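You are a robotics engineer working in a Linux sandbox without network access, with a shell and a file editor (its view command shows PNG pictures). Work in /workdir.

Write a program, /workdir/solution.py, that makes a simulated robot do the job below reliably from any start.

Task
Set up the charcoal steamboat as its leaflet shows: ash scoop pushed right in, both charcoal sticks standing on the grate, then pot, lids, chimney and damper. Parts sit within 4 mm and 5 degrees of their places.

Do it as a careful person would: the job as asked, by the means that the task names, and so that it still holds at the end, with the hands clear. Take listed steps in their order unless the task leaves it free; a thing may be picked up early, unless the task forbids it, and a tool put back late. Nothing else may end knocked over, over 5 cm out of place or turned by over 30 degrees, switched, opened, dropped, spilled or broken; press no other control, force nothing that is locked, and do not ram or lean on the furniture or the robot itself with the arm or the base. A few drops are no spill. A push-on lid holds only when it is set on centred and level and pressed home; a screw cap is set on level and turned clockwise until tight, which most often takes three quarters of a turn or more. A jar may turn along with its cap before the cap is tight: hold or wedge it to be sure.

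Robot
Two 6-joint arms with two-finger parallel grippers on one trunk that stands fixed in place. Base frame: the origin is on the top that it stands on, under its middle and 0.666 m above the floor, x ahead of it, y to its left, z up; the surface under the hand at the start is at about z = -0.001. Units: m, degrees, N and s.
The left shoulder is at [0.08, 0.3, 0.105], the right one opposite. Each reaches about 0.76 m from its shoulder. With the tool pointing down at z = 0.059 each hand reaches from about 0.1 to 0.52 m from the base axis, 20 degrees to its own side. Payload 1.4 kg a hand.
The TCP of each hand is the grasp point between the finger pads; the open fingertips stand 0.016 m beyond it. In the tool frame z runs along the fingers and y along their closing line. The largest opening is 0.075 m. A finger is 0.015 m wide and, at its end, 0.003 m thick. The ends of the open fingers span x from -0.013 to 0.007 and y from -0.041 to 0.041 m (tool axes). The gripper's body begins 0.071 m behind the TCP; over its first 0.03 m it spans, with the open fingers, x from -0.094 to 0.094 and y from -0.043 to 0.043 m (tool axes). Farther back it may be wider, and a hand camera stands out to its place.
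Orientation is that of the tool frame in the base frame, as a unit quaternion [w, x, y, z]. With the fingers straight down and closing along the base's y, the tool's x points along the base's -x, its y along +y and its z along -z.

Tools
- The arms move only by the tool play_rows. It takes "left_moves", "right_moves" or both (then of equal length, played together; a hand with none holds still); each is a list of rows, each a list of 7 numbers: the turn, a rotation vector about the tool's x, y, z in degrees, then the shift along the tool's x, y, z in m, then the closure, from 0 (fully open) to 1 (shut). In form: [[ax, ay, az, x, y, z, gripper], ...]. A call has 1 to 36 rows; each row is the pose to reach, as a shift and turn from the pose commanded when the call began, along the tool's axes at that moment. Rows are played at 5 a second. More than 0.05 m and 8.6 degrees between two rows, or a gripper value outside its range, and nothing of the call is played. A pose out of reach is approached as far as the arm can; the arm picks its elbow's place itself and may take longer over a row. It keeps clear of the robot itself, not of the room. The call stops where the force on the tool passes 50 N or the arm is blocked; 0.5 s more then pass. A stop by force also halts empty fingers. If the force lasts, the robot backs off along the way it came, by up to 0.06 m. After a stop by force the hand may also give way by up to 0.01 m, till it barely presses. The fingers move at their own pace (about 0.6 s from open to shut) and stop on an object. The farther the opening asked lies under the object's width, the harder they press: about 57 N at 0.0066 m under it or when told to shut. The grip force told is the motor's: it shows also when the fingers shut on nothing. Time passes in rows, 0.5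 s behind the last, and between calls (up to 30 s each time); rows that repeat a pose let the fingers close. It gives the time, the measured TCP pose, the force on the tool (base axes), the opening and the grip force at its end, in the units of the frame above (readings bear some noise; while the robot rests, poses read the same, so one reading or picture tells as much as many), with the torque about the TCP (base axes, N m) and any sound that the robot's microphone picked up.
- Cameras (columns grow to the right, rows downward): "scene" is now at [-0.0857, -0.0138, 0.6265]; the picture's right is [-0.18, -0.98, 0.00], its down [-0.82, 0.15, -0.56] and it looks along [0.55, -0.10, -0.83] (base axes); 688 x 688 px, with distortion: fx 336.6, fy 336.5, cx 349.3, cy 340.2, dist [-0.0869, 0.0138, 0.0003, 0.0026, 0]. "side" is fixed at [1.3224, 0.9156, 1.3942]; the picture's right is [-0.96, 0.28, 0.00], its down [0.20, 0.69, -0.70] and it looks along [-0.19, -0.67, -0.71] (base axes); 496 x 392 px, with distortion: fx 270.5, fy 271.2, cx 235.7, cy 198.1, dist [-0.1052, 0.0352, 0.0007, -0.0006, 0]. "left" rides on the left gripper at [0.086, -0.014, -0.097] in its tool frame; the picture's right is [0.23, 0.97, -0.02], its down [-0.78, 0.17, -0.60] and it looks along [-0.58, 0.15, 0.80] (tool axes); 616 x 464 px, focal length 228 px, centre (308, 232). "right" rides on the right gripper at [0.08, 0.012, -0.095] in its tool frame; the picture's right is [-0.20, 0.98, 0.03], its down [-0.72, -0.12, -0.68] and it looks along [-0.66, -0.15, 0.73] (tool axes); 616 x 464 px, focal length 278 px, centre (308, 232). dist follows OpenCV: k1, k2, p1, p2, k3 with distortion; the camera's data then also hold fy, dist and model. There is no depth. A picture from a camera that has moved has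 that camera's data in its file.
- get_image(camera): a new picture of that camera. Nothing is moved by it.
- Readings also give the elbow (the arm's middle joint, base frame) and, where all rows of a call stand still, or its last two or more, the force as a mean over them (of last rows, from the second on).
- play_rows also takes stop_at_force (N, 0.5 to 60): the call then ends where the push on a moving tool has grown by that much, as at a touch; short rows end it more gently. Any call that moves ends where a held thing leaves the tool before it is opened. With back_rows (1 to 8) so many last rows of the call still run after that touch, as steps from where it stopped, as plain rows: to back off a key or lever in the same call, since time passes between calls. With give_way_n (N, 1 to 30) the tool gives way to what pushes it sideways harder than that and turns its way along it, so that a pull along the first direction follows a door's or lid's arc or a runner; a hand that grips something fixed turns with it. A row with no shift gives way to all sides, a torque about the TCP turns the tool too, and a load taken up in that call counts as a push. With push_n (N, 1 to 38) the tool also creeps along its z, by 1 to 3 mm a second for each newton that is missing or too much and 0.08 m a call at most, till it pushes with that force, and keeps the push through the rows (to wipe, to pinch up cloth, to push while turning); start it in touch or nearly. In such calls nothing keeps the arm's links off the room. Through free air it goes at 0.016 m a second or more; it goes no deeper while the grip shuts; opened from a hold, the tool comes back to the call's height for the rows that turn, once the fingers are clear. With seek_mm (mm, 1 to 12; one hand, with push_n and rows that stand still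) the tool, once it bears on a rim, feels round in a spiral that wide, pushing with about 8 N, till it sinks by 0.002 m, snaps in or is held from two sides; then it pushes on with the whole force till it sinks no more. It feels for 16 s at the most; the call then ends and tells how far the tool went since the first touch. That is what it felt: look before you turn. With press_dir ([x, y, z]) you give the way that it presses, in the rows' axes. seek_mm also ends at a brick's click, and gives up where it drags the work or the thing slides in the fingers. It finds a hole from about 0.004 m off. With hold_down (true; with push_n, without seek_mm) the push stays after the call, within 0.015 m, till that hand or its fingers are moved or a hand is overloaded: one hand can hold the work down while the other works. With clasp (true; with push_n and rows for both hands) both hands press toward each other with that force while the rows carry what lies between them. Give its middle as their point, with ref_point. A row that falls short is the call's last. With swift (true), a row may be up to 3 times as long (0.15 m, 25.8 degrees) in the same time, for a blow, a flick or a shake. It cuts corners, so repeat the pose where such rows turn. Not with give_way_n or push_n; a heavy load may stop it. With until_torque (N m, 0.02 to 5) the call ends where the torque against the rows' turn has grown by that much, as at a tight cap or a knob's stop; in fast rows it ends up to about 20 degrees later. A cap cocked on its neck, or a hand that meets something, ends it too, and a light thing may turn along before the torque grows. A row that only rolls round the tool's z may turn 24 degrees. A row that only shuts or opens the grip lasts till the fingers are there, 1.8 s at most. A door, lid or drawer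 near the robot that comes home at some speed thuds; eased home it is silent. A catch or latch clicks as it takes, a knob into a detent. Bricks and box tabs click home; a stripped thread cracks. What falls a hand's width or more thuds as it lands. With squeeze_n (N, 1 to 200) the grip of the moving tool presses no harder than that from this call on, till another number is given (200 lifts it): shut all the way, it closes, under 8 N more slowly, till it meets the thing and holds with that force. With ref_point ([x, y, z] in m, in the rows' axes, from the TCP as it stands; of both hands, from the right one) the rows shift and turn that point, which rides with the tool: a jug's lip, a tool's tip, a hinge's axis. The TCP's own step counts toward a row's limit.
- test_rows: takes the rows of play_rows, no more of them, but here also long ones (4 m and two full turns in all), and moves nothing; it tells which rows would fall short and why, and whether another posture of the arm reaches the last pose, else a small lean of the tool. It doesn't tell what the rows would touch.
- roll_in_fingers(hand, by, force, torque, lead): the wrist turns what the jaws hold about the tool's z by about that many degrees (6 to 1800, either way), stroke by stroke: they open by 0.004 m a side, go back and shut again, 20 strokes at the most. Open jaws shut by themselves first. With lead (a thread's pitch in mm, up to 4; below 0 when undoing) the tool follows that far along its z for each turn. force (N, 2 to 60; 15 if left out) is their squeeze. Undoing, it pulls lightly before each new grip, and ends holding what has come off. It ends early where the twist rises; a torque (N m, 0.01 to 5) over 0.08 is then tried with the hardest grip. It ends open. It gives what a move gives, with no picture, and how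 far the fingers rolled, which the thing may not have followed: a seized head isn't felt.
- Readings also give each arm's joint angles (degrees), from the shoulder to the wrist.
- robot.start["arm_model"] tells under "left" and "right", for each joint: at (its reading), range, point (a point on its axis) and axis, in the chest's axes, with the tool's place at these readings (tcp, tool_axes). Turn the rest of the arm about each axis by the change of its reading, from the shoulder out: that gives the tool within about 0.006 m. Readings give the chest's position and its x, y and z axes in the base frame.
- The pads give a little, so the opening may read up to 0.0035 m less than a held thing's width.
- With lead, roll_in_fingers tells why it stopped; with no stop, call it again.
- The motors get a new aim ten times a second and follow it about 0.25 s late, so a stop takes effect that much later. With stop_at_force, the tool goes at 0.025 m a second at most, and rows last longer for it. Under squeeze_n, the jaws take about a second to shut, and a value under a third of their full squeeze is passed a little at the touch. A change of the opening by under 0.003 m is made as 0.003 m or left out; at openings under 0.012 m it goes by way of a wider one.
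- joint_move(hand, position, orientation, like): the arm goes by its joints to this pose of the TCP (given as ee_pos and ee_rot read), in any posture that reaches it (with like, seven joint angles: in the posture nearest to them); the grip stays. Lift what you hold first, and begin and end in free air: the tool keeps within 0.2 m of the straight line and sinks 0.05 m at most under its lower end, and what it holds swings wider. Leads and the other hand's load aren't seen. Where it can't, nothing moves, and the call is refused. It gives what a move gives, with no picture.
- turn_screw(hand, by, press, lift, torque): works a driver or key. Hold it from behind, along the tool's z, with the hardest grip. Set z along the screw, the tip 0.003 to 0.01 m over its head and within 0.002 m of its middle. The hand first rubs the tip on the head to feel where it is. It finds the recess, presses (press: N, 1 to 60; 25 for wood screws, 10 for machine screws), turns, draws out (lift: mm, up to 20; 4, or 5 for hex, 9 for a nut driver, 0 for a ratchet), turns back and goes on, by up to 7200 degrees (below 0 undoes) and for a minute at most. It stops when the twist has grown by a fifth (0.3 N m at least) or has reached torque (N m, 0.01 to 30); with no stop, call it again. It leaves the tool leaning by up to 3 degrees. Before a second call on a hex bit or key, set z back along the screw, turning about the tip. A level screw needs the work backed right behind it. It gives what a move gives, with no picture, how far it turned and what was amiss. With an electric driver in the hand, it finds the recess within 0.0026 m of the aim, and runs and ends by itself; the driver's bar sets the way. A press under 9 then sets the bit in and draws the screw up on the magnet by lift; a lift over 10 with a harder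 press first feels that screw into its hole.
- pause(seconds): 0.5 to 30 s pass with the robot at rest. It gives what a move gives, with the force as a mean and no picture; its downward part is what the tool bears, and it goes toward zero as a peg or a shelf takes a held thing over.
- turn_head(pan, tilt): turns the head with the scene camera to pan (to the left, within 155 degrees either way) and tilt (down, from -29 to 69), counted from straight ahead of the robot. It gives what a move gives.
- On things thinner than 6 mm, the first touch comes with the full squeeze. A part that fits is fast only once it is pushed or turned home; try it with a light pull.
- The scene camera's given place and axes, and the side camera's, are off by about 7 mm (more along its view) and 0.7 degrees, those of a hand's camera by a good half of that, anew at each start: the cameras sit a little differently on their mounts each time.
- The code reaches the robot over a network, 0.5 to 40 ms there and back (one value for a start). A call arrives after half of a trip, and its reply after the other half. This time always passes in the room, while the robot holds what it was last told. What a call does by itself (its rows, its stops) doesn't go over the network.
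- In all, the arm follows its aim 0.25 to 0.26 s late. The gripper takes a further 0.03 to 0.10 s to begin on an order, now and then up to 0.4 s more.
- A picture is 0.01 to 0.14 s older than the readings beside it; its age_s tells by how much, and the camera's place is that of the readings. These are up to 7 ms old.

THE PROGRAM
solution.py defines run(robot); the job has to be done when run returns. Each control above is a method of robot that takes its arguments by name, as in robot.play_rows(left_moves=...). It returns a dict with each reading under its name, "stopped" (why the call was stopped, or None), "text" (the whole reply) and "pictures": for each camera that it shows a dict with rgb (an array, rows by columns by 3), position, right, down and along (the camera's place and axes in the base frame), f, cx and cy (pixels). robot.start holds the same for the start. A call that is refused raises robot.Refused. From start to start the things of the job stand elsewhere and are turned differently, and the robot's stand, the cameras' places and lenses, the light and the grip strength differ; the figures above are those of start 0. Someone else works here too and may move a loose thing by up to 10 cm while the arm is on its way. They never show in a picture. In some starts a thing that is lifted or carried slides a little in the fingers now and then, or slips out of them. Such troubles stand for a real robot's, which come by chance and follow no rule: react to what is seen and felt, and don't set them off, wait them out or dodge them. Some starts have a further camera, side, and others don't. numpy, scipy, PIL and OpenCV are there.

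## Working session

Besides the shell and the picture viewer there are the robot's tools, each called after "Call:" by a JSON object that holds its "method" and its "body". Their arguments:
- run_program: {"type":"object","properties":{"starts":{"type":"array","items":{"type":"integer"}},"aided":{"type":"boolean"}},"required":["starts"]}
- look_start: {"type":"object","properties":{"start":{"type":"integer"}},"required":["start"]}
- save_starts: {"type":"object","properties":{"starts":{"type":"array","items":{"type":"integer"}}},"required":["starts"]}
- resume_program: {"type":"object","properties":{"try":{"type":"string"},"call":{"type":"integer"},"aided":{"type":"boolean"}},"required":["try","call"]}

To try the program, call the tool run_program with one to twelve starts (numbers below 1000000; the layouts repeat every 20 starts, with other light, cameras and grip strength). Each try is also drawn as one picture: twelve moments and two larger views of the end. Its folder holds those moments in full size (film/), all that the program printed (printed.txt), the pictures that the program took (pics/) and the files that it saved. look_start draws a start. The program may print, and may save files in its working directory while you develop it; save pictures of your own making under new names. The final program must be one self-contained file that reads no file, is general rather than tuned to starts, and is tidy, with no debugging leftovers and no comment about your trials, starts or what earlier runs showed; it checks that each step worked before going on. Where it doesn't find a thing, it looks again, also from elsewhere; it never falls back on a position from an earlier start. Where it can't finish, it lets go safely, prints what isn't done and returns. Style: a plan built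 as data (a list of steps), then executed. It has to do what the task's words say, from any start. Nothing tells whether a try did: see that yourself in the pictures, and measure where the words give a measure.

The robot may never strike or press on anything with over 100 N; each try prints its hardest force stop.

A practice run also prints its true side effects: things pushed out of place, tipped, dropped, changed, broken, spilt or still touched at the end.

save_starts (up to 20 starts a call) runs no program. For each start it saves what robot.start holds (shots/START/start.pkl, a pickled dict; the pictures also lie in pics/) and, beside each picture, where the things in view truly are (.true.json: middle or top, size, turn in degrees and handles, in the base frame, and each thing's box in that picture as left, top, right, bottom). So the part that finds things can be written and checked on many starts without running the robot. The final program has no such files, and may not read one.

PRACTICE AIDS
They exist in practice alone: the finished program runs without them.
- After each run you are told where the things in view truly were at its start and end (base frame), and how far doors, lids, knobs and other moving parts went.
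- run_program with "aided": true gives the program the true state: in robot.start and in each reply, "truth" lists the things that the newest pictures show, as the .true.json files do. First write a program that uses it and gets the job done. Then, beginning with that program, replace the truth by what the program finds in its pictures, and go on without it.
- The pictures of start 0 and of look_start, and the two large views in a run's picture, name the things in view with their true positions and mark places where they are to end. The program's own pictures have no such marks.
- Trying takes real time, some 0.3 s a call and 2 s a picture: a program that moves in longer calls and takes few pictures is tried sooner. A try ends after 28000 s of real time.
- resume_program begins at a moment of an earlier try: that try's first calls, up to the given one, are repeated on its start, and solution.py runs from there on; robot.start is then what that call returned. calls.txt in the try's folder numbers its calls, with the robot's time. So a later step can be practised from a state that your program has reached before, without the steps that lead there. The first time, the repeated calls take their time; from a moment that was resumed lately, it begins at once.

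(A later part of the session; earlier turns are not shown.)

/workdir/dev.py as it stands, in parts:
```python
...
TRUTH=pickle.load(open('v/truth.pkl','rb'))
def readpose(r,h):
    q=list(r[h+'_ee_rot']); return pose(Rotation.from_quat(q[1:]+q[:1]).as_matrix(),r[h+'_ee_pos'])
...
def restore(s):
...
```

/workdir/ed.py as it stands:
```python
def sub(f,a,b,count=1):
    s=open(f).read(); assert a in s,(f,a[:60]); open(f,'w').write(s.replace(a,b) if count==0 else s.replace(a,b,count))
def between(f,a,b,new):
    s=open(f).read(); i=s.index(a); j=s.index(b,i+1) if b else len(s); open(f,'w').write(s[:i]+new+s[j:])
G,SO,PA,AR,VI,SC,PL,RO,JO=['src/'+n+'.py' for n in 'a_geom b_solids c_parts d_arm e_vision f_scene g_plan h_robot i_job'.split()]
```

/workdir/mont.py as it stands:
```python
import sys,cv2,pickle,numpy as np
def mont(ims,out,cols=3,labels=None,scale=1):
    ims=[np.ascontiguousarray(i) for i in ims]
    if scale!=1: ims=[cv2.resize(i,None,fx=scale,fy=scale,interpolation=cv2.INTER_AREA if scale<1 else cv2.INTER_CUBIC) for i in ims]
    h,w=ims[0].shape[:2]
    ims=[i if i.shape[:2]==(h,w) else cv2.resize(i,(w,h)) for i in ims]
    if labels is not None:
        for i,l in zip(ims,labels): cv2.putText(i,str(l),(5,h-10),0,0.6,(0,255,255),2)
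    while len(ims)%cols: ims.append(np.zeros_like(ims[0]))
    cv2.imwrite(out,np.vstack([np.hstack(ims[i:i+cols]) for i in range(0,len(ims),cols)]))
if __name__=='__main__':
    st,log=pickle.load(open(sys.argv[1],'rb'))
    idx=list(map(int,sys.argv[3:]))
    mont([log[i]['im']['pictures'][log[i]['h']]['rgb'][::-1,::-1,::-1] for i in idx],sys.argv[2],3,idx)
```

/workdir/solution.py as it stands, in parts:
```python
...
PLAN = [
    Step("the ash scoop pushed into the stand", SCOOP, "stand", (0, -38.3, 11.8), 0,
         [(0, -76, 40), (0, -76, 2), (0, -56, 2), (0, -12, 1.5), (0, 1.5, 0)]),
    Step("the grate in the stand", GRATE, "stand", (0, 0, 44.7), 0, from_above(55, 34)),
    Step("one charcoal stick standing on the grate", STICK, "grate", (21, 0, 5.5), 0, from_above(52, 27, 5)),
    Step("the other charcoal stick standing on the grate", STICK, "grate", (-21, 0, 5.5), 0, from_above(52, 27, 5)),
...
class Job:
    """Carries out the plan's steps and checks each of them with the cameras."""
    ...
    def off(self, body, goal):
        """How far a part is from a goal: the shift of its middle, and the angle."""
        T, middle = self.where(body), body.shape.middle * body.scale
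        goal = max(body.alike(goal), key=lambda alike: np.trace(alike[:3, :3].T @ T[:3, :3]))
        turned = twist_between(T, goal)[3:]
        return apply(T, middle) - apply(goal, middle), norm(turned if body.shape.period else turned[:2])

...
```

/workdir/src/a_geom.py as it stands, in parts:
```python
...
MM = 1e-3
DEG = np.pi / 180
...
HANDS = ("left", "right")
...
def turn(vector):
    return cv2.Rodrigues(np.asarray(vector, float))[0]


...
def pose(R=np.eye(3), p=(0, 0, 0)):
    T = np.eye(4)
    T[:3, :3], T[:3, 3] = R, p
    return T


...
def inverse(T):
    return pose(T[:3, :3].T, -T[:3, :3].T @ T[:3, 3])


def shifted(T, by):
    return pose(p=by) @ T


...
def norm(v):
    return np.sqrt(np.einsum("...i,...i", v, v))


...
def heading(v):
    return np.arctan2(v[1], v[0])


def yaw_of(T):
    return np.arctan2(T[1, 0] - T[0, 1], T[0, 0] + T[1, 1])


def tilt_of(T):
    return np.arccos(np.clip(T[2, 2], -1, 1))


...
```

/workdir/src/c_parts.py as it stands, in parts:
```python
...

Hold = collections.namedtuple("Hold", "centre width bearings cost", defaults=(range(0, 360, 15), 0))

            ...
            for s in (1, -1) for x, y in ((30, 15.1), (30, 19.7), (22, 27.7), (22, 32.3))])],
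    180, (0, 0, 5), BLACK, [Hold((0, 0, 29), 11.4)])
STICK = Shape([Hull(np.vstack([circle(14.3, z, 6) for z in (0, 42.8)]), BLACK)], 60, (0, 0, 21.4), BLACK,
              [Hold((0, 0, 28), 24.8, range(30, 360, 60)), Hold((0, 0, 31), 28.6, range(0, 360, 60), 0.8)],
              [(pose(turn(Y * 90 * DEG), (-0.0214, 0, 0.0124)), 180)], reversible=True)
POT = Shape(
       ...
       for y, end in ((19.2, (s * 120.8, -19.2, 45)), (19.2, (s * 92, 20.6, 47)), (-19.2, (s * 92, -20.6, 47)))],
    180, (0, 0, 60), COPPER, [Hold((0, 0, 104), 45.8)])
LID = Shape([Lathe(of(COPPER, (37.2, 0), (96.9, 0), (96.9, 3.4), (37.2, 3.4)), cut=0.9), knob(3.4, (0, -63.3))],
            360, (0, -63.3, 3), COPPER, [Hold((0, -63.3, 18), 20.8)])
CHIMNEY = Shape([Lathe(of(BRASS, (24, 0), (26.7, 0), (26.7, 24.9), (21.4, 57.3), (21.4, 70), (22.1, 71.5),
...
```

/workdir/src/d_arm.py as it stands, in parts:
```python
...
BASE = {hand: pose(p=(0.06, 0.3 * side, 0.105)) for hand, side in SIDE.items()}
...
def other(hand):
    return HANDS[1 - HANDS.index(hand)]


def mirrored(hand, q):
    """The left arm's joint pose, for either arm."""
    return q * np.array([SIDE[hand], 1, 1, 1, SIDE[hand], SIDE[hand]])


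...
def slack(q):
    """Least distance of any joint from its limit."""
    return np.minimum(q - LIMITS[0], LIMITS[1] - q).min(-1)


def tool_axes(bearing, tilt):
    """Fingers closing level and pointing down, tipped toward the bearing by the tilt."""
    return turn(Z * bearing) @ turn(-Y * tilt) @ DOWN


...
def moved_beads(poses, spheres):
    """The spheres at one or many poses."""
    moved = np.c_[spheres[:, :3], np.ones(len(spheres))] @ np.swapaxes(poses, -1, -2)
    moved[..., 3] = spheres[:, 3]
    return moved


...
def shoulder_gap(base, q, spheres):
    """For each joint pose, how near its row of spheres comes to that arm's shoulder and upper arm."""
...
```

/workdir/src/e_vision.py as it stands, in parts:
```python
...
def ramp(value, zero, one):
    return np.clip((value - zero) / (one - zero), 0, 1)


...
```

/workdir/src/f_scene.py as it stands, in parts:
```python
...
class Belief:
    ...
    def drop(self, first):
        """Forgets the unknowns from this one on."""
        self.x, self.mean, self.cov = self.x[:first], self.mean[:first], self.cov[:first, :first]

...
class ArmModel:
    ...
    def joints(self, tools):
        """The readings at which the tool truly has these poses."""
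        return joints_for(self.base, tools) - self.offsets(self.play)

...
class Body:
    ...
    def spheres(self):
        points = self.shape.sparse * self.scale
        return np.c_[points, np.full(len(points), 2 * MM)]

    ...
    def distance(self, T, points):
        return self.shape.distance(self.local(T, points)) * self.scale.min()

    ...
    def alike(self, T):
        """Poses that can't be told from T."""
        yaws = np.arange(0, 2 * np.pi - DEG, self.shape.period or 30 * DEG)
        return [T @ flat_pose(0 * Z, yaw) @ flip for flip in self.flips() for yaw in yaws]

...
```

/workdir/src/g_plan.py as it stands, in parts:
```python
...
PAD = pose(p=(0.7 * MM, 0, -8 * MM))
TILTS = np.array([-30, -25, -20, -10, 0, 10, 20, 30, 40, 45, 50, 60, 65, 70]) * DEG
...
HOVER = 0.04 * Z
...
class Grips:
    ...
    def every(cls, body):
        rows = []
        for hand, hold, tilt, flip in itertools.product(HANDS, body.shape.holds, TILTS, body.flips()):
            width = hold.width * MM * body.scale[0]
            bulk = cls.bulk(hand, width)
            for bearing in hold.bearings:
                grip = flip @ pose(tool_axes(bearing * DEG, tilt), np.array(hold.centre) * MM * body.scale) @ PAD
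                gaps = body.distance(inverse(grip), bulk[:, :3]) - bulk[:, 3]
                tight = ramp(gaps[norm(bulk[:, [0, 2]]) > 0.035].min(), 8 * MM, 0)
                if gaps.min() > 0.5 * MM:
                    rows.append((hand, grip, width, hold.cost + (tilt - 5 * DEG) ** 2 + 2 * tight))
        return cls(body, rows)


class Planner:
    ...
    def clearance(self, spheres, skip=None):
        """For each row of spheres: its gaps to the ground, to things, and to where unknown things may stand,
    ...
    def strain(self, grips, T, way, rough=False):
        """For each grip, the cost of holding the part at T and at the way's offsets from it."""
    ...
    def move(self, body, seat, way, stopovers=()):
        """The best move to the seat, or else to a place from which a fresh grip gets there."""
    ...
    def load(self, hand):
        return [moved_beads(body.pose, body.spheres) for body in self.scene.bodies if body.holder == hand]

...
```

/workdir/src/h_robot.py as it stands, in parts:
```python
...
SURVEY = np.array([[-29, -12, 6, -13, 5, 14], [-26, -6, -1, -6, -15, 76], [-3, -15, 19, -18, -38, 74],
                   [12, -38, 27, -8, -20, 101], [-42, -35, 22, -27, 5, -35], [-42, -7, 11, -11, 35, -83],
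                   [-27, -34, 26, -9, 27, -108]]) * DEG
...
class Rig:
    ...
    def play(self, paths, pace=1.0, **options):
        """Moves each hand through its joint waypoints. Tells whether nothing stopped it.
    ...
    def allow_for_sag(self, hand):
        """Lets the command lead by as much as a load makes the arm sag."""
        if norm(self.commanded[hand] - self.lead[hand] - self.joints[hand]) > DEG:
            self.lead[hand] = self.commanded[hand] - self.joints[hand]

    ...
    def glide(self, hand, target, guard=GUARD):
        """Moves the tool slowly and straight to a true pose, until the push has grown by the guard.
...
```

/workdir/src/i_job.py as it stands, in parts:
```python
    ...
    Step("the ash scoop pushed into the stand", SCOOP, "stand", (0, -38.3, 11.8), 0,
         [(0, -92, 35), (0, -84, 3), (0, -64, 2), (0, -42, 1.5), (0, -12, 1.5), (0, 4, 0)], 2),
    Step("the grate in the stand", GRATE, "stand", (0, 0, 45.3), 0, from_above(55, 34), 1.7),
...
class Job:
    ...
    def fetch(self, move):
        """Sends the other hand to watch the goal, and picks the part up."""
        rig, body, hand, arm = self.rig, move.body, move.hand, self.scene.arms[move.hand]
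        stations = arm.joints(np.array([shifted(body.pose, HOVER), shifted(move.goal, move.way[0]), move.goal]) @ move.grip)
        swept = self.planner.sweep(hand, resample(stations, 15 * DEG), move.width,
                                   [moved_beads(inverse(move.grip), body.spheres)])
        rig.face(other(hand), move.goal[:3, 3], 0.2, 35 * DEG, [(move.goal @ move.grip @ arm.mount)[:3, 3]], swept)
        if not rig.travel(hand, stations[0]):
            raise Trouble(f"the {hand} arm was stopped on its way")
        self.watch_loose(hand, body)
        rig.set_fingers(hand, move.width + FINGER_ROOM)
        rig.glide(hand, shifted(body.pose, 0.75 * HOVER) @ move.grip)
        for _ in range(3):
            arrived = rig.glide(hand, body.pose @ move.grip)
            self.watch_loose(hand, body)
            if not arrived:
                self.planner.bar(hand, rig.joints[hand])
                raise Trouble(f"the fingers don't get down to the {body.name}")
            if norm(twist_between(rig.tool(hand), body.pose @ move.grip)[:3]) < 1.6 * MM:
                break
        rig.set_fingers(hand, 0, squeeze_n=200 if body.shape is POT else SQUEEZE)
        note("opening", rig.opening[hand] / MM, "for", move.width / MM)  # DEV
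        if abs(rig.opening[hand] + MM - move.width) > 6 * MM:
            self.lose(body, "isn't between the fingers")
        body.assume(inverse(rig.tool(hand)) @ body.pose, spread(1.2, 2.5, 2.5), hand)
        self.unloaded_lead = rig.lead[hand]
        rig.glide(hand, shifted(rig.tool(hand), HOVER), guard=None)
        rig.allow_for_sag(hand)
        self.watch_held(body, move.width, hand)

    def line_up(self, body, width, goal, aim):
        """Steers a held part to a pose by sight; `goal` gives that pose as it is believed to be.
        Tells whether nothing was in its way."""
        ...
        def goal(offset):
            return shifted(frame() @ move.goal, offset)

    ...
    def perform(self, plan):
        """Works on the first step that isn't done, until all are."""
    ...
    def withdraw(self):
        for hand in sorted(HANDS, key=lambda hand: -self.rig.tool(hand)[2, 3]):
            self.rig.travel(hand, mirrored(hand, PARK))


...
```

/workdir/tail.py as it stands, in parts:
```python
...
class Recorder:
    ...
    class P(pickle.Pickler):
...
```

```bash
cd /workdir && cat > mock.py <<'EOF'
import dev
from dev import *
from multiprocessing import Pool
import traceback
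class M:
    class Refused(Exception): pass
    def __init__(s,n):
        s.start=pickle.load(open(glob.glob(f'runs/00[67]_start{n}/log.pkl')[0],'rb'))[0]; s.T={h:readpose(s.start,h) for h in HANDS}; s.o=dict.fromkeys(HANDS,.075); s.w=0; s.t=0
    def play_rows(s,**k):
        r={'stopped':None,'text':''}
        for h in HANDS:
            if h+'_moves' in k:
                m=np.array([[0]*7]+k[h+'_moves']); assert len(m)<=37 and norm(np.diff(m[:,3:6],axis=0)).max()<.05,m
                assert (Rotation.from_rotvec(m[1:,:3]*DEG)*Rotation.from_rotvec(m[:-1,:3]*DEG).inv()).magnitude().max()<8.6*DEG
                s.T[h]=s.T[h]@pose(turn(m[-1,:3]*DEG),m[-1,3:6]); s.o[h]=s.w if m[-1,6]==1 else .075*(1-m[-1,6]); n=len(m)
            r[h+'_ee_pos']=s.T[h][:3,3]; r[h+'_ee_rot']=np.roll(Rotation.from_matrix(s.T[h][:3,:3]).as_quat(),1); r[h+'_opening']=s.o[h]; r[h+'_ft_force']=[0,0,0]
        s.t+=n*.2+.3
        return r
    def get_image(s,camera): return s.start
def setup(n):
    sc,views=restore(n); rob=M(n); job=Job(rob); rig=job.rig; out=[f'== {n}']
    sc.belief.drop(len(rig.scene.belief.x)); job.scene=rig.scene=rig.planner.scene=sc; job.stand=sc.parts['stand']
    def note(*a):
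        if a[0]=='MOVE': out.append(f'{a[1].split()[-1][:3]}:{a[2][0]}{a[8]:.0f}/{a[4]:.1f}'); rob.w=a[10]*MM
        if a[0]=='opening': out[-1]+=f'v{rig.planner.last_cost:.0f}'
        if a[0] in('TROUBLE','infeasible as held'): out.append(str(a))
    dev.note=note; dev.print=lambda *a:None; rig.look=lambda *h:[]; sc.confirm=lambda *a:True
    rig.play({h:[mirrored(h,SURVEY[-1])] for h in HANDS})
    return job,rob,out
def one(n):
    job,rob,out=setup(n); t0=time.time()
    try: job.perform(PLAN); job.withdraw()
    except Exception: out.append(traceback.format_exc()[-420:])
    print(*out,f'{rob.t:.0f}s sim {time.time()-t0:.0f}s',flush=True)
if __name__=='__main__': Pool(2).map(one,list(map(int,sys.argv[1:])) or range(20,40),1)
EOF
timeout 560 python mock.py
```

```text
== 20 sco:r-10/2.0v6 ('TROUBLE', Trouble("the scoop doesn't go home")) sco:r10/1.9v3 ('TROUBLE', Trouble("the scoop doesn't go home")) sco:r10/1.9v3 ('TROUBLE', Trouble("the scoop doesn't go home")) sco:r10/1.9v3 ('TROUBLE', Trouble("the scoop doesn't go home")) sco:r10/1.9v3 ('TROUBLE', Trouble("the scoop doesn't go home")) sco:r10/1.9v3 ('TROUBLE', Trouble("the scoop doesn't go home")) sco:r10/1.9v3 ('TROUBLE', Trouble("the scoop doesn't go home")) sco:r10/1.9v3 ('TROUBLE', Trouble("the scoop doesn't go home")) Traceback (most recent call last):
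  File "/workdir/mock.py", line 32, in one
    try: job.perform(PLAN); job.withdraw()
         ~~~~~~~~~~~^^^^^^
  File "src/i_job.py", line 239, in perform
    raise Trouble("all attempts failed")
dev.Trouble: all attempts failed
 530s sim 16s
== 21 sco:r-0/2.0v4 ('TROUBLE', Trouble("the scoop doesn't go home")) sco:r20/2.0v2 ('TROUBLE', Trouble("the scoop doesn't go home")) sco:r50/1.9v1 ('TROUBLE', Trouble("the scoop doesn't go home")) sco:r50/1.9v1 ('TROUBLE', Trouble("the scoop doesn't go home")) sco:r50/1.9v1 ('TROUBLE', Trouble("the scoop doesn't go home")) sco:r50/1.9v1 ('TROUBLE', Trouble("the scoop doesn't go home")) sco:r50/1.9v1 ('TROUBLE', Trouble("the scoop doesn't go home")) sco:r50/1.9v1 ('TROUBLE', Trouble("the scoop doesn't go home")) Traceback (most recent call last):
  File "/workdir/mock.py", line 32, in one
    try: job.perform(PLAN); job.withdraw()
         ~~~~~~~~~~~^^^^^^
  File "src/i_job.py", line 239, in perform
    raise Trouble("all attempts failed")
dev.Trouble: all attempts failed
 529s sim 19s
== 23 sco:r-0/1.6v12 ('TROUBLE', Trouble("the scoop doesn't go home")) sco:l30/1.0v3 ('TROUBLE', Trouble("the scoop doesn't go home")) sco:l30/0.9v2 ('TROUBLE', Trouble("the scoop doesn't go home")) sco:l30/0.9v2 ('TROUBLE', Trouble("the scoop doesn't go home")) sco:l30/0.9v2 ('TROUBLE', Trouble("the scoop doesn't go home")) sco:l30/0.9v2 ('TROUBLE', Trouble("the scoop doesn't go home")) sco:l30/0.9v2 ('TROUBLE', Trouble("the scoop doesn't go home")) sco:l30/0.9v2 ('TROUBLE', Trouble("the scoop doesn't go home")) Traceback (most recent call last):
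  File "/workdir/mock.py", line 32, in one
    try: job.perform(PLAN); job.withdraw()
         ~~~~~~~~~~~^^^^^^
  File "src/i_job.py", line 239, in perform
    raise Trouble("all attempts failed")
dev.Trouble: all attempts failed
 601s sim 8s
== 22 sco:r20/2.0v2 ('TROUBLE', Trouble("the scoop doesn't go home")) sco:r10/1.9v2 ('TROUBLE', Trouble("the scoop doesn't go home")) sco:r50/1.9v1 ('TROUBLE', Trouble("the scoop doesn't go home")) sco:r50/1.8v1 ('TROUBLE', Trouble("the scoop doesn't go home")) sco:r50/1.8v1 ('TROUBLE', Trouble("the scoop doesn't go home")) sco:r50/1.8v1 ('TROUBLE', Trouble("the scoop doesn't go home")) sco:r50/1.8v1 ('TROUBLE', Trouble("the scoop doesn't go home")) sco:r50/1.8v1 ('TROUBLE', Trouble("the scoop doesn't go home")) Traceback (most recent call last):
  File "/workdir/mock.py", line 32, in one
    try: job.perform(PLAN); job.withdraw()
         ~~~~~~~~~~~^^^^^^
  File "src/i_job.py", line 239, in perform
    raise Trouble("all attempts failed")
dev.Trouble: all attempts failed
 558s sim 15s
== 24 sco:r20/2.0v1 ('TROUBLE', Trouble("the scoop doesn't go home")) sco:r20/1.9v2 ('TROUBLE', Trouble("the scoop doesn't go home")) sco:r20/1.9v2 ('TROUBLE', Trouble("the scoop doesn't go home")) sco:r20/1.9v2 ('TROUBLE', Trouble("the scoop doesn't go home")) sco:r20/1.9v2 ('TROUBLE', Trouble("the scoop doesn't go home")) sco:r20/1.9v2 ('TROUBLE', Trouble("the scoop doesn't go home")) sco:r20/1.9v2 ('TROUBLE', Trouble("the scoop doesn't go home")) sco:r20/1.9v2 ('TROUBLE', Trouble("the scoop doesn't go home")) Traceback (most recent call last):
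  File "/workdir/mock.py", line 32, in one
    try: job.perform(PLAN); job.withdraw()
         ~~~~~~~~~~~^^^^^^
  File "src/i_job.py", line 239, in perform
    raise Trouble("all attempts failed")
dev.Trouble: all attempts failed
 529s sim 13s
== 25 sco:r-0/3.7v6 ('TROUBLE', Trouble("the scoop doesn't go home")) sco:r10/2.5v2 ('TROUBLE', Trouble("the scoop doesn't go home")) sco:r45/2.3v1 ('TROUBLE', Trouble("the scoop doesn't go home")) sco:r45/2.3v1 ('TROUBLE', Trouble("the scoop doesn't go home")) sco:r45/2.3v1 ('TROUBLE', Trouble("the scoop doesn't go home")) sco:r45/2.3v1 ('TROUBLE', Trouble("the scoop doesn't go home")) sco:r45/2.3v1 ('TROUBLE', Trouble("the scoop doesn't go home")) sco:r45/2.3v1 ('TROUBLE', Trouble("the scoop doesn't go home")) Traceback (most recent call last):
  File "/workdir/mock.py", line 32, in one
    try: job.perform(PLAN); job.withdraw()
         ~~~~~~~~~~~^^^^^^
  File "src/i_job.py", line 239, in perform
    raise Trouble("all attempts failed")
dev.Trouble: all attempts failed
 535s sim 12s
== 27 sco:l10/2.1v10 ('TROUBLE', Trouble("the scoop doesn't go home")) sco:l10/2.1v11 ('TROUBLE', Trouble("the scoop doesn't go home")) sco:l10/2.1v11 ('TROUBLE', Trouble("the scoop doesn't go home")) sco:l10/2.1v11 ('TROUBLE', Trouble("the scoop doesn't go home")) sco:l10/2.1v11 ('TROUBLE', Trouble("the scoop doesn't go home")) sco:l10/2.1v11 ('TROUBLE', Trouble("the scoop doesn't go home")) sco:l10/2.1v11 ('TROUBLE', Trouble("the scoop doesn't go home")) sco:l10/2.1v11 ('TROUBLE', Trouble("the scoop doesn't go home")) Traceback (most recent call last):
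  File "/workdir/mock.py", line 32, in one
    try: job.perform(PLAN); job.withdraw()
         ~~~~~~~~~~~^^^^^^
  File "src/i_job.py", line 239, in perform
    raise Trouble("all attempts failed")
dev.Trouble: all attempts failed
 619s sim 14s
== 26 sco:r-0/2.1v5 ('TROUBLE', Trouble("the scoop doesn't go home")) sco:r-0/2.2v5 ('TROUBLE', Trouble("the scoop doesn't go home")) sco:r-0/2.2v5 ('TROUBLE', Trouble("the scoop doesn't go home")) sco:r-0/2.2v5 ('TROUBLE', Trouble("the scoop doesn't go home")) sco:r-0/2.2v5 ('TROUBLE', Trouble("the scoop doesn't go home")) sco:r-0/2.2v5 ('TROUBLE', Trouble("the scoop doesn't go home")) sco:r-0/2.2v5 ('TROUBLE', Trouble("the scoop doesn't go home")) sco:r-0/2.2v5 ('TROUBLE', Trouble("the scoop doesn't go home")) Traceback (most recent call last):
  File "/workdir/mock.py", line 32, in one
    try: job.perform(PLAN); job.withdraw()
         ~~~~~~~~~~~^^^^^^
  File "src/i_job.py", line 239, in perform
    raise Trouble("all attempts failed")
dev.Trouble: all attempts failed
 540s sim 19s
== 28 sco:r20/3.5v3 sco:r20/1.3v2 ('TROUBLE', Trouble("the scoop doesn't go home")) sco:r20/1.3v2 ('TROUBLE', Trouble("the scoop doesn't go home")) sco:r20/1.3v2 ('TROUBLE', Trouble("the scoop doesn't go home")) sco:r20/1.3v2 ('TROUBLE', Trouble("the scoop doesn't go home")) sco:r20/1.3v2 ('TROUBLE', Trouble("the scoop doesn't go home")) sco:r20/1.3v2 ('TROUBLE', Trouble("the scoop doesn't go home")) sco:r20/1.3v2 ('TROUBLE', Trouble("the scoop doesn't go home")) Traceback (most recent call last):
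  File "/workdir/mock.py", line 32, in one
    try: job.perform(PLAN); job.withdraw()
         ~~~~~~~~~~~^^^^^^
  File "src/i_job.py", line 239, in perform
    raise Trouble("all attempts failed")
dev.Trouble: all attempts failed
 508s sim 28s
== 29 sco:r20/2.0v2 ('TROUBLE', Trouble("the scoop doesn't go home")) sco:r30/1.4v2 ('TROUBLE', Trouble("the scoop doesn't go home")) sco:r30/1.4v2 ('TROUBLE', Trouble("the scoop doesn't go home")) sco:r30/1.4v2 ('TROUBLE', Trouble("the scoop doesn't go home")) sco:r30/1.4v2 ('TROUBLE', Trouble("the scoop doesn't go home")) sco:r30/1.4v2 ('TROUBLE', Trouble("the scoop doesn't go home")) sco:r30/1.4v2 ('TROUBLE', Trouble("the scoop doesn't go home")) sco:r30/1.4v2 ('TROUBLE', Trouble("the scoop doesn't go home")) Traceback (most recent call last):
  File "/workdir/mock.py", line 32, in one
    try: job.perform(PLAN); job.withdraw()
         ~~~~~~~~~~~^^^^^^
  File "src/i_job.py", line 239, in perform
    raise Trouble("all attempts failed")
dev.Trouble: all attempts failed
 595s sim 27s
== 30 sco:r20/1.8v2 ('TROUBLE', Trouble("the scoop doesn't go home")) sco:r20/1.4v2 ('TROUBLE', Trouble("the scoop doesn't go home")) sco:r20/1.4v2 ('TROUBLE', Trouble("the scoop doesn't go home")) sco:r20/1.4v2 ('TROUBLE', Trouble("the scoop doesn't go home")) sco:r20/1.4v2 ('TROUBLE', Trouble("the scoop doesn't go home")) sco:r20/1.4v2 ('TROUBLE', Trouble("the scoop doesn't go home")) sco:r20/1.4v2 ('TROUBLE', Trouble("the scoop doesn't go home")) sco:r20/1.4v2 ('TROUBLE', Trouble("the scoop doesn't go home")) Traceback (most recent call last):
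  File "/workdir/mock.py", line 32, in one
    try: job.perform(PLAN); job.withdraw()
         ~~~~~~~~~~~^^^^^^
  File "src/i_job.py", line 239, in perform
    raise Trouble("all attempts failed")
dev.Trouble: all attempts failed
 519s sim 16s
== 31 sco:l-30/inf ('TROUBLE', Trouble("the scoop can't be taken where it seems to be")) ('TROUBLE', Trouble('the scoop is nowhere to be seen')) ('TROUBLE', Trouble('the scoop is nowhere to be seen')) ('TROUBLE', Trouble('the scoop is nowhere to be seen')) ('TROUBLE', Trouble('the scoop is nowhere to be seen')) ('TROUBLE', Trouble('the scoop is nowhere to be seen')) ('TROUBLE', Trouble('the scoop is nowhere to be seen')) ('TROUBLE', Trouble('the scoop is nowhere to be seen')) Traceback (most recent call last):
  File "/workdir/mock.py", line 32, in one
    try: job.perform(PLAN); job.withdraw()
         ~~~~~~~~~~~^^^^^^
  File "src/i_job.py", line 239, in perform
    raise Trouble("all attempts failed")
dev.Trouble: all attempts failed
 447s sim 43s
== 32 sco:r-10/3.1v5 ('TROUBLE', Trouble("the scoop doesn't go home")) sco:r-10/6.9v12 ('TROUBLE', Trouble("the scoop doesn't go home")) sco:r-10/6.9v12 ('TROUBLE', Trouble("the scoop doesn't go home")) sco:r-10/6.9v12 ('TROUBLE', Trouble("the scoop doesn't go home")) sco:r-10/6.9v12 ('TROUBLE', Trouble("the scoop doesn't go home")) sco:r-10/6.9v12 ('TROUBLE', Trouble("the scoop doesn't go home")) sco:r-10/6.9v12 ('TROUBLE', Trouble("the scoop doesn't go home")) sco:r-10/6.9v12 ('TROUBLE', Trouble("the scoop doesn't go home")) Traceback (most recent call last):
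  File "/workdir/mock.py", line 32, in one
    try: job.perform(PLAN); job.withdraw()
         ~~~~~~~~~~~^^^^^^
  File "src/i_job.py", line 239, in perform
    raise Trouble("all attempts failed")
dev.Trouble: all attempts failed
 551s sim 28s
== 34 sco:r-10/2.5v4 ('TROUBLE', Trouble("the scoop doesn't go home")) sco:r-10/2.9v4 ('TROUBLE', Trouble("the scoop doesn't go home")) sco:r-10/2.9v4 ('TROUBLE', Trouble("the scoop doesn't go home")) sco:r-10/2.9v4 ('TROUBLE', Trouble("the scoop doesn't go home")) sco:r-10/2.9v4 ('TROUBLE', Trouble("the scoop doesn't go home")) sco:r-10/2.9v4 ('TROUBLE', Trouble("the scoop doesn't go home")) sco:r-10/2.9v4 ('TROUBLE', Trouble("the scoop doesn't go home")) sco:r-10/2.9v4 ('TROUBLE', Trouble("the scoop doesn't go home")) Traceback (most recent call last):
  File "/workdir/mock.py", line 32, in one
    try: job.perform(PLAN); job.withdraw()
         ~~~~~~~~~~~^^^^^^
  File "src/i_job.py", line 239, in perform
    raise Trouble("all attempts failed")
dev.Trouble: all attempts failed
 623s sim 13s
== 33 sco:r-10/2.1v4 ('TROUBLE', Trouble("the scoop doesn't go home")) sco:r20/1.7v2 ('TROUBLE', Trouble("the scoop doesn't go home")) sco:r20/1.7v3 ('TROUBLE', Trouble("the scoop doesn't go home")) sco:r20/1.7v3 ('TROUBLE', Trouble("the scoop doesn't go home")) sco:r20/1.7v3 ('TROUBLE', Trouble("the scoop doesn't go home")) sco:r20/1.7v3 ('TROUBLE', Trouble("the scoop doesn't go home")) sco:r20/1.7v3 ('TROUBLE', Trouble("the scoop doesn't go home")) sco:r20/1.7v3 ('TROUBLE', Trouble("the scoop doesn't go home")) Traceback (most recent call last):
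  File "/workdir/mock.py", line 32, in one
    try: job.perform(PLAN); job.withdraw()
         ~~~~~~~~~~~^^^^^^
  File "src/i_job.py", line 239, in perform
    raise Trouble("all attempts failed")
dev.Trouble: all attempts failed
 538s sim 13s
== 35 sco:r20/1.8v2 ('TROUBLE', Trouble("the scoop doesn't go home")) sco:r20/1.4v2 ('TROUBLE', Trouble("the scoop doesn't go home")) sco:r20/1.4v2 ('TROUBLE', Trouble("the scoop doesn't go home")) sco:r20/1.4v2 ('TROUBLE', Trouble("the scoop doesn't go home")) sco:r20/1.4v2 ('TROUBLE', Trouble("the scoop doesn't go home")) sco:r20/1.4v2 ('TROUBLE', Trouble("the scoop doesn't go home")) sco:r20/1.4v2 ('TROUBLE', Trouble("the scoop doesn't go home")) sco:r20/1.4v2 ('TROUBLE', Trouble("the scoop doesn't go home")) Traceback (most recent call last):
  File "/workdir/mock.py", line 32, in one
    try: job.perform(PLAN); job.withdraw()
         ~~~~~~~~~~~^^^^^^
  File "src/i_job.py", line 239, in perform
    raise Trouble("all attempts failed")
dev.Trouble: all attempts failed
 535s sim 13s
== 36 sco:r-20/2.0v6 ('TROUBLE', Trouble("the scoop doesn't go home")) sco:r-10/2.1v4 ('TROUBLE', Trouble("the scoop doesn't go home")) sco:r-10/2.1v4 ('TROUBLE', Trouble("the scoop doesn't go home")) sco:r-10/2.1v4 ('TROUBLE', Trouble("the scoop doesn't go home")) sco:r-10/2.1v4 ('TROUBLE', Trouble("the scoop doesn't go home")) sco:r-10/2.1v4 ('TROUBLE', Trouble("the scoop doesn't go home")) sco:r-10/2.1v4 ('TROUBLE', Trouble("the scoop doesn't go home")) sco:r-10/2.1v4 ('TROUBLE', Trouble("the scoop doesn't go home")) Traceback (most recent call last):
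  File "/workdir/mock.py", line 32, in one
    try: job.perform(PLAN); job.withdraw()
         ~~~~~~~~~~~^^^^^^
  File "src/i_job.py", line 239, in perform
    raise Trouble("all attempts failed")
dev.Trouble: all attempts failed
 619s sim 14s
== 38 sco:r-10/2.7v6 ('TROUBLE', Trouble("the scoop doesn't go home")) ('infeasible as held',) ecover()
    ~~~~~~~~~~~~^^
  File "src/i_job.py", line 203, in recover
    self.deliver(Move(0, body, hand, None, rig.opening[hand], places[costs.argmin()], LOWERING))
    ~~~~~~~~~~~~^^^^^^^^^^^^^^^^^^^^^^^^^^^^^^^^^^^^^^^^^^^^^^^^^^^^^^^^^^^^^^^^^^^^^^^^^^^^^^^^
  File "src/i_job.py", line 169, in deliver
    raise Trouble(f"the {hand} arm was stopped on its way")
dev.Trouble: the right arm was stopped on its way
 78s sim 3s
== 37 sco:r-10/2.4v5 ('TROUBLE', Trouble("the scoop doesn't go home")) sco:r-0/1.8v4 ('TROUBLE', Trouble("the scoop doesn't go home")) sco:r-0/1.7v4 ('TROUBLE', Trouble("the scoop doesn't go home")) sco:r-0/1.7v4 ('TROUBLE', Trouble("the scoop doesn't go home")) sco:r-0/1.7v4 ('TROUBLE', Trouble("the scoop doesn't go home")) sco:r-0/1.7v4 ('TROUBLE', Trouble("the scoop doesn't go home")) sco:r-0/1.7v4 ('TROUBLE', Trouble("the scoop doesn't go home")) sco:r-0/1.7v4 ('TROUBLE', Trouble("the scoop doesn't go home")) Traceback (most recent call last):
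  File "/workdir/mock.py", line 32, in one
    try: job.perform(PLAN); job.withdraw()
         ~~~~~~~~~~~^^^^^^
  File "src/i_job.py", line 239, in perform
    raise Trouble("all attempts failed")
dev.Trouble: all attempts failed
 610s sim 17s
== 39 sco:r-0/2.0v3 ('TROUBLE', Trouble("the scoop doesn't go home")) sco:r-0/2.0v3 ('TROUBLE', Trouble("the scoop doesn't go home")) sco:r-0/2.0v3 ('TROUBLE', Trouble("the scoop doesn't go home")) sco:r-0/2.0v3 ('TROUBLE', Trouble("the scoop doesn't go home")) sco:r-0/2.0v3 ('TROUBLE', Trouble("the scoop doesn't go home")) sco:r-0/2.0v3 ('TROUBLE', Trouble("the scoop doesn't go home")) sco:r-0/2.0v3 ('TROUBLE', Trouble("the scoop doesn't go home")) sco:r-0/2.0v3 ('TROUBLE', Trouble("the scoop doesn't go home")) Traceback (most recent call last):
  File "/workdir/mock.py", line 32, in one
    try: job.perform(PLAN); job.withdraw()
         ~~~~~~~~~~~^^^^^^
  File "src/i_job.py", line 239, in perform
    raise Trouble("all attempts failed")
dev.Trouble: all attempts failed
 605s sim 30s
```

```bash
cd /workdir && python - <<'EOF'
from ed import *
sub('mock.py',"        if a[0] in('TROUBLE','infeasible as held'): out.append(str(a))","        if a[0] in('TROUBLE','infeasible as held'): raise KeyError(str(a[-1]))")
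sub('mock.py',"    except Exception:","    except (KeyError,Trouble) as e: out.append('!!'+str(e))\n    except Exception:")
sub('mock.py',"class M:","PLAN[0].way[-1]=(0,1,0)\nclass M:")
sub('mock.py',"{a[1].split()[-1][:3]}:{a[2][0]}{a[8]:.0f}/{a[4]:.1f}'","{a[1].split()[-1][:2]}:{a[2][0]}{a[8]:.0f}/{a[4]:.0f}'")
EOF
timeout 560 python mock.py
```

```text
== 20 sc:r-10/2v6 gr:r10/0v9 st:l45/3v0 st:l30/2v1 po:l30/0v2 li:r20/0v1 li:r-10/2v11 li:r20/0v2 ch:r40/1v2 da:r30/2v2 313s sim 23s
== 21 sc:r-0/2v4 gr:l10/0v1 st:l30/2v1 st:l20/1v1 po:l30/0v2 li:r20/2v0 li:r40/3v2 ch:r40/0v1 da:l50/4v1 294s sim 23s
== 22 sc:r20/2v2 gr:l20/0v1 st:l20/2v1 st:l20/2v1 po:l30/0v3 li:r20/1v0 li:r30/1v2 ch:r40/1v2 da:l50/2v1 274s sim 17s
== 23 sc:r-0/2v12 gr:l10/0v1 st:l30/2v1 st:l45/2v2 po:l30/0v3 li:l30/1v14 li:l30/1v2 ch:l40/0v2 da:r50/4v0 317s sim 18s
== 24 sc:r20/2v1 gr:l20/0v1 st:l20/2v1 st:l65/4v2 po:l30/0v2 li:r20/0v0 li:r20/0v3 ch:r40/1v1 da:r-30/4v2 281s sim 18s
== 26 sc:r-0/2v5 gr:l20/0v1 st:l20/2v1 st:l65/3v2 po:l30/0v2 li:r30/0v0 li:r30/1v2 ch:r40/0v2 da:r50/4v1 279s sim 16s
== 25 sc:r-0/4v6 gr:l20/0v1 st:l20/1v0 st:l20/4v1 po:l30/0v2 li:r30/0v0 li:r50/1v4 ch:r45/1v3 da:l-25/4v6 da:l45/1v1 329s sim 33s
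== 28 sc:r20/4v3 sc:r20/1v2 gr:l20/0v1 st:l20/2v1 st:l20/1v1 po:l30/0v2 li:r30/1v1 li:r-10/3v7 li:r50/1v4 ch:r40/1v4 da:l40/2v0 362s sim 24s
== 27 sc:l10/2v10 gr:l10/0v2 st:l-0/2v3 st:l10/2v2 po:l20/0v2 li:r20/0v0 li:r10/3v5 li:l20/0v9 ch:r40/1v1 da:l-20/5v6 da:l30/2v0 342s sim 31s
== 29 sc:r20/2v2 gr:r20/0v8 st:l30/2v1 st:l65/9v2 po:l40/1v3 li:r30/0v0 li:r30/1v2 ch:r50/1v2 da:r45/2v1 285s sim 20s
== 31 sc:l-30/inf !!"the scoop can't be taken where it seems to be" 5s sim 0s
== 30 sc:r20/2v2 gr:l20/0v1 st:l30/2v1 st:l40/2v1 po:l40/1v2 li:r40/1v1 li:r30/0v2 ch:r40/0v1 da:r40/1v1 291s sim 16s
== 32 sc:r-10/3v5 gr:l20/0v1 st:l50/3v1 st:l-30/inf !!"the second stick can't be taken where it seems to be" 110s sim 7s
== 33 sc:r-10/2v4 gr:l20/0v1 st:l20/2v1 st:l20/2v1 po:l30/0v2 li:r20/0v1 li:r20/1v3 ch:r30/0v1 da:r30/2v1 277s sim 15s
== 34 sc:r-10/2v4 gr:r10/0v7 st:l30/2v1 st:l20/2v1 po:l30/1v3 li:r-20/2v0 li:r30/1v2 ch:r40/0v1 da:r40/3v0 285s sim 14s
== 36 sc:r-20/2v6 gr:r-0/0v13 st:r20/2v14 st:l20/2v1 po:r20/0v4 li:r40/0v1 li:r10/0v3 ch:r30/0v2 da:r40/2v3 285s sim 17s
== 35 sc:r20/2v2 gr:l20/0v0 st:l30/2v0 st:l30/2v1 po:l30/0v3 li:r30/1v1 li:r45/1v5 ch:r40/1v4 da:l-30/4v5 da:l40/1v0 319s sim 25s
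== 37 sc:r-10/2v5 gr:l30/0v1 st:l20/2v1 st:l65/3v2 po:l30/0v3 li:r20/0v1 li:r20/0v2 ch:r30/0v2 da:r30/2v1 298s sim 16s
== 38 sc:r-10/3v6 gr:l10/0v2 st:l-10/2v2 st:l65/6v1 po:l30/0v2 li:r-10/1v1 li:r30/0v2 ch:r30/0v2 da:l50/2v0 276s sim 17s
== 39 sc:r-0/2v3 gr:l10/0v2 st:l20/2v1 st:l-10/3v3 po:l20/0v3 li:r20/0v1 li:r30/1v3 ch:r30/0v2 da:l-10/7v7 da:l30/2v0 308s sim 35s
```

```bash
cd /workdir && python - <<'EOF'
from dev import *
ims=[]
for s in (11,12,18,9):
    f=glob.glob(f'shots/{s}/pics/000_scene.png')[0]; ims.append(cv2.imread(f)[130:600,0:620])
mont(ims,'v/a.png',2,[11,12,18,9],1)
for s in (31,32,38,29):
    print(s,[(t['name'].split()[-1],t['centre'],t['yaw'],t['tilt']) for t in TRUTH[s] if t['name'].split()[-1] in('stand','stick')])
EOF
```

```text
31 [('stick', [0.266, 0.352, 0.029], 171.0, 0), ('stick', [0.126, 0.419, 0.003], -125.0, 90), ('stand', [0.265, 0.0, 0.048], -95.0, 0)]
32 [('stick', [0.174, 0.202, 0.01], 97.0, 90), ('stick', [0.252, 0.24, 0.031], 107.0, 0), ('stand', [0.305, -0.073, 0.047], -94.0, 0)]
38 [('stick', [0.127, 0.246, 0.01], 92.0, 90), ('stick', [0.215, 0.296, 0.027], 24.0, 0), ('stand', [0.284, -0.011, 0.041], -87.0, 0)]
29 [('stick', [0.185, 0.195, 0.033], -8.0, 0), ('stick', [0.129, 0.241, 0.013], -99.0, 90), ('stand', [0.325, -0.106, 0.05], -84.0, 0)]
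```

View /workdir/v/a.png

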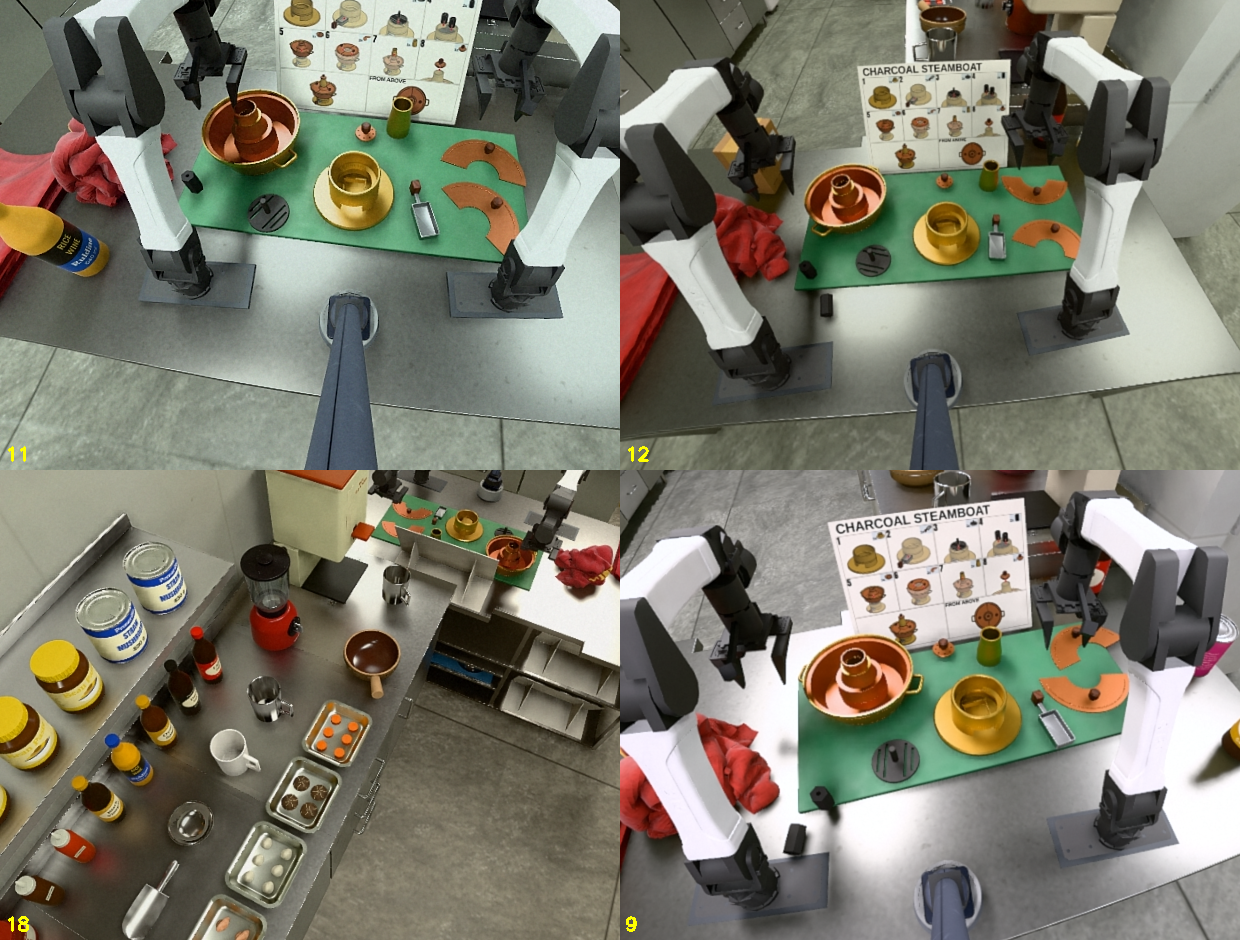

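```bash
cd /workdir && python - <<'EOF'
from ed import *
sub(JO,'[(0, -92, 35), (0, -84, 3), (0, -64, 2),','[(0, -80, 75), (0, -78, 3), (0, -62, 2),')
sub(JO,'''        rig.allow_for_sag(hand)
        for _ in range(3):
''','''        rig.allow_for_sag(hand)
        if norm(self.off(body, goal(move.way[0]))[0][:2]) > 3 * MM:
            rig.glide(hand, goal(move.way[0]) @ inverse(body.pose))
        for _ in range(3):
''')
EOF
python mock.py 31; python - <<'EOF'
from mock import *
for s in (32,29,38,24,26,37,31):
    job,rob,out=setup(s); P=job.planner
    b=max((b for b in job.scene.parts.values() if b.shape is STICK),key=lambda b:tilt_of(b.pose)*b.known); g=P.grips(b); pick=P.strain(g,b.pose,[HOVER]); i=np.argsort(pick+g.costs)[:400]; i=i[np.isfinite(pick[i])]
    print(s,b.known,b.middle/MM,yaw_of(b.pose)/DEG,job.scene.table_height,len(i),sorted({(g.hands[k][0],int(round(np.arctan2(*-(b.pose@g.poses[k])[2,[0,2]])/DEG)),int(round(heading((b.pose@g.poses[k])[:2,0])/DEG,-1)),int(round(pick[k]))) for k in i}))
EOF
```

```text
== 31 sc:r-0/4v5 gr:l20/0v2 st:l50/2v1 st:l65/5v1 po:l40/0v3 li:r30/1v0 li:r30/0v2 ch:r45/1v3 da:r50/2v1 293s sim 15s
32 True [169.09 199.92   0.15] 6.296201190768531 -0.012244381961880437 0 []
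29 True [124.87 243.02   2.14] 170.8284326145588 -0.011904632312933277 0 []
38 True [130.33 248.81   1.29] 2.279090298387611 -0.009948835861322988 0 []
24 True [139.43 231.95   0.63] 174.4755620533607 -0.011601715367866439 0 []
26 True [127.56 194.66   1.47] 4.865598251432181 -0.010858886045282835 0 []
37 True [165.15 209.45   2.1 ] 178.62383288926836 -0.011997967888917266 2 [('l', -25, 180, 1), ('l', -20, 180, 0)]
31 True [123.5  418.43   0.19] 145.92789992237493 -0.011289233558129892 1 [('l', -20, 150, 3)]
```

```bash
cd /workdir && python - <<'EOF'
from ed import *
sub(PA,'Hold = collections.namedtuple("Hold", "centre width bearings cost", defaults=(range(0, 360, 15), 0))','''# Bearings count within one period of the part, as it lies when turned by `lie`.
Hold = collections.namedtuple("Hold", "centre width bearings cost lie", defaults=((0, 15), 0, np.eye(3)))
ON_SIDE = turn(Y * 90 * DEG)''')
sub(PA,'[Hold((0, 0, 29), 11.4)]','[Hold((0, 0, 29), 11.4, range(0, 180, 15))]')
sub(PA,'''[Hold((0, 0, 28), 24.8, range(30, 360, 60)), Hold((0, 0, 31), 28.6, range(0, 360, 60), 0.8)],
              [(pose(turn(Y * 90 * DEG), (-0.0214, 0, 0.0124)), 180)], reversible=True)''','''[Hold((0, 0, 28), 24.8, [30]), Hold((0, 0, 31), 28.6, [0], 0.8), Hold((0, 0, 21.4), 42.8, [90], 0.5, ON_SIDE)],
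              [(pose(ON_SIDE), 180)], reversible=True)''')
sub(PA,'[Hold((0, 0, 104), 45.8)]','[Hold((0, 0, 104), 45.8, range(0, 180, 15))]')
sub(PA,'[Hold((0, -63.3, 18), 20.8)]','[Hold((0, -63.3, 18), 20.8, range(0, 360, 15))]')
between(PL,'        for hand, hold, tilt, flip in','        return cls(body, rows)','''        for hand, hold, tilt in itertools.product(HANDS, body.shape.holds, TILTS):
            for bearing in hold.bearings:
                grip = pose(hold.lie.T @ tool_axes(bearing * DEG, tilt), np.array(hold.centre) * MM * body.scale) @ PAD
                width = round(hold.width * norm(grip[:3, 1] * body.scale), 1) * MM
                bulk = cls.bulk(hand, width)
                gaps = body.distance(inverse(grip), bulk[:, :3]) - bulk[:, 3]
                cost = hold.cost + (tilt - 5 * DEG) ** 2 + 2 * ramp(gaps[norm(bulk[:, [0, 2]]) > 0.035].min(), 8 * MM, 0)
                if gaps.min() > 0.5 * MM:
                    rows += [(hand, alike @ grip, width, cost) for alike in body.alike(np.eye(4))]
''')
EOF
cat > t13.py <<'EOF'
from mock import *
for s in map(int,sys.argv[1:]):
    job,rob,out=setup(s); P=job.planner; sc=job.scene
    a,b=sorted((b for b in sc.parts.values() if b.shape is STICK),key=lambda b:tilt_of(b.pose)*b.known); g=P.grips(b); a.known=sc.parts['grate'].known=False
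    print(s,b.middle/MM,yaw_of(b.pose)/DEG); T=b.pose; rows=[]
    for k in range(len(g.costs)):
        W=T@g.poses[k]; h=g.hands[k]; arm=sc.arms[h]
        if abs(W[2,1])>.3 or W[2,2]>-.3: continue
        places=np.array([T,shifted(T,HOVER)]); q=arm.joints(places@g.poses[k]); sp=moved_beads(places,g.spheres[k]); gr,th,un=(x.min() for x in P.clearance(sp,b)); ro=shoulder_gap(arm.base,q,sp); far=(norm(sp[..., :2] - BASE[other(h)][:2, 3]) - sp[..., 3] - 0.09).min()
        rows.append((min(slack(q).min()/DEG-3,gr/MM+1,th/MM-1,ro.min()/MM+5,far/MM+5),f"{h[0]} w{g.widths[k]/MM:.0f} t{np.arctan2(*-W[2,[0,2]])/DEG:.0f} h{heading(-W[:2,0])/DEG:.0f} slack{slack(q).min()/DEG:.0f} g{gr/MM:.0f} th{th/MM:.0f} sh{ro[0]/MM:.0f},{ro[1]/MM:.0f} far{min(99,far/MM):.0f}"))
    print('   ','; '.join(r[1] for r in sorted(rows,reverse=True)[:7]))
EOF
python t13.py 32 29 38 24 26 37 31
```

```text
32 [169.09 199.92   0.15] 6.296201190768531
    l w43 t-0 h-84 slack26 g5 th24 sh7,17 far99; l w43 t-0 h-84 slack26 g5 th24 sh7,17 far99; l w43 t5 h-84 slack28 g4 th21 sh4,14 far99; l w43 t-10 h-84 slack22 g4 th30 sh14,21 far99; l w43 t-10 h-84 slack22 g4 th30 sh14,21 far99; l w43 t10 h-84 slack27 g4 th19 sh4,12 far99; l w43 t10 h-84 slack27 g4 th19 sh4,12 far99
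29 [124.87 243.02   2.14] 170.8284326145588
    l w31 t-25 h-9 slack14 g5 th22 sh-3,2 far99; l w31 t-20 h-9 slack16 g5 th23 sh-4,0 far99; l w31 t-30 h-9 slack13 g-1 th22 sh-0,3 far99; l w46 t30 h-99 slack7 g-7 th-12 sh-17,-17 far99; l w46 t30 h-99 slack7 g-7 th-12 sh-17,-17 far99; l w46 t10 h81 slack1 g-6 th-12 sh-18,-18 far99; l w46 t10 h81 slack1 g-6 th-12 sh-18,-18 far99
38 [130.33 248.81   1.29] 2.279090298387611
    l w26 t-20 h2 slack14 g2 th16 sh2,6 far99; l w26 t-25 h2 slack13 g2 th12 sh3,7 far99; l w26 t-30 h2 slack11 g-2 th15 sh6,8 far99; l w38 t-10 h-88 slack16 g-7 th-6 sh-3,-3 far99; l w38 t-10 h-88 slack16 g-7 th-6 sh-3,-3 far99; l w38 t-0 h-88 slack16 g-6 th-6 sh-4,1 far99; l w38 t-0 h-88 slack16 g-6 th-6 sh-4,1 far99
24 [139.43 231.95   0.63] 174.4755620533607
    l w26 t-20 h-6 slack15 g3 th11 sh12,16 far99; l w26 t-25 h-6 slack13 g3 th8 sh16,19 far99; l w26 t-30 h-6 slack11 g-3 th5 sh20,21 far99; l w40 t20 h-96 slack18 g-6 th-3 sh-4,-3 far99; l w40 t10 h-96 slack19 g-7 th-4 sh3,6 far99; l w40 t10 h-96 slack19 g-7 th-4 sh3,6 far99; l w40 t5 h-96 slack20 g-7 th-4 sh8,11 far99
26 [127.56 194.66   1.47] 4.865598251432181
    l w28 t-20 h5 slack15 g3 th20 sh46,53 far99; l w28 t-25 h5 slack13 g3 th12 sh49,52 far99; l w28 t-30 h5 slack12 g-2 th11 sh48,50 far99; l w44 t-10 h-85 slack17 g-7 th7 sh-10,1 far99; l w44 t-10 h-85 slack17 g-7 th7 sh-10,1 far99; l w44 t-15 h-85 slack15 g-7 th6 sh-2,5 far99; l w44 t-20 h-85 slack13 g-8 th6 sh5,10 far99
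37 [165.15 209.45   2.1 ] 178.62383288926836
    l w42 t-0 h-91 slack22 g6 th14 sh26,34 far99; l w42 t-0 h-91 slack22 g6 th14 sh26,34 far99; l w42 t5 h-91 slack23 g6 th13 sh26,34 far99; l w42 t-10 h-91 slack19 g6 th18 sh28,34 far99; l w42 t-10 h-91 slack19 g6 th18 sh28,34 far99; l w42 t-10 h89 slack19 g6 th8 sh18,12 far99; l w42 t-10 h89 slack19 g6 th8 sh18,12 far99
31 [123.5  418.43   0.19] 145.92789992237493
    l w52 t-15 h56 slack20 g3 th30 sh6,10 far99; l w52 t-20 h56 slack18 g2 th30 sh14,15 far99; l w52 t-20 h56 slack18 g2 th30 sh14,15 far99; l w30 t-20 h-34 slack22 g2 th18 sh25,24 far99; l w52 t-25 h56 slack15 g2 th30 sh20,20 far99; l w30 t-25 h-34 slack22 g2 th18 sh28,25 far99; l w52 t-30 h56 slack13 g2 th30 sh26,23 far99
```

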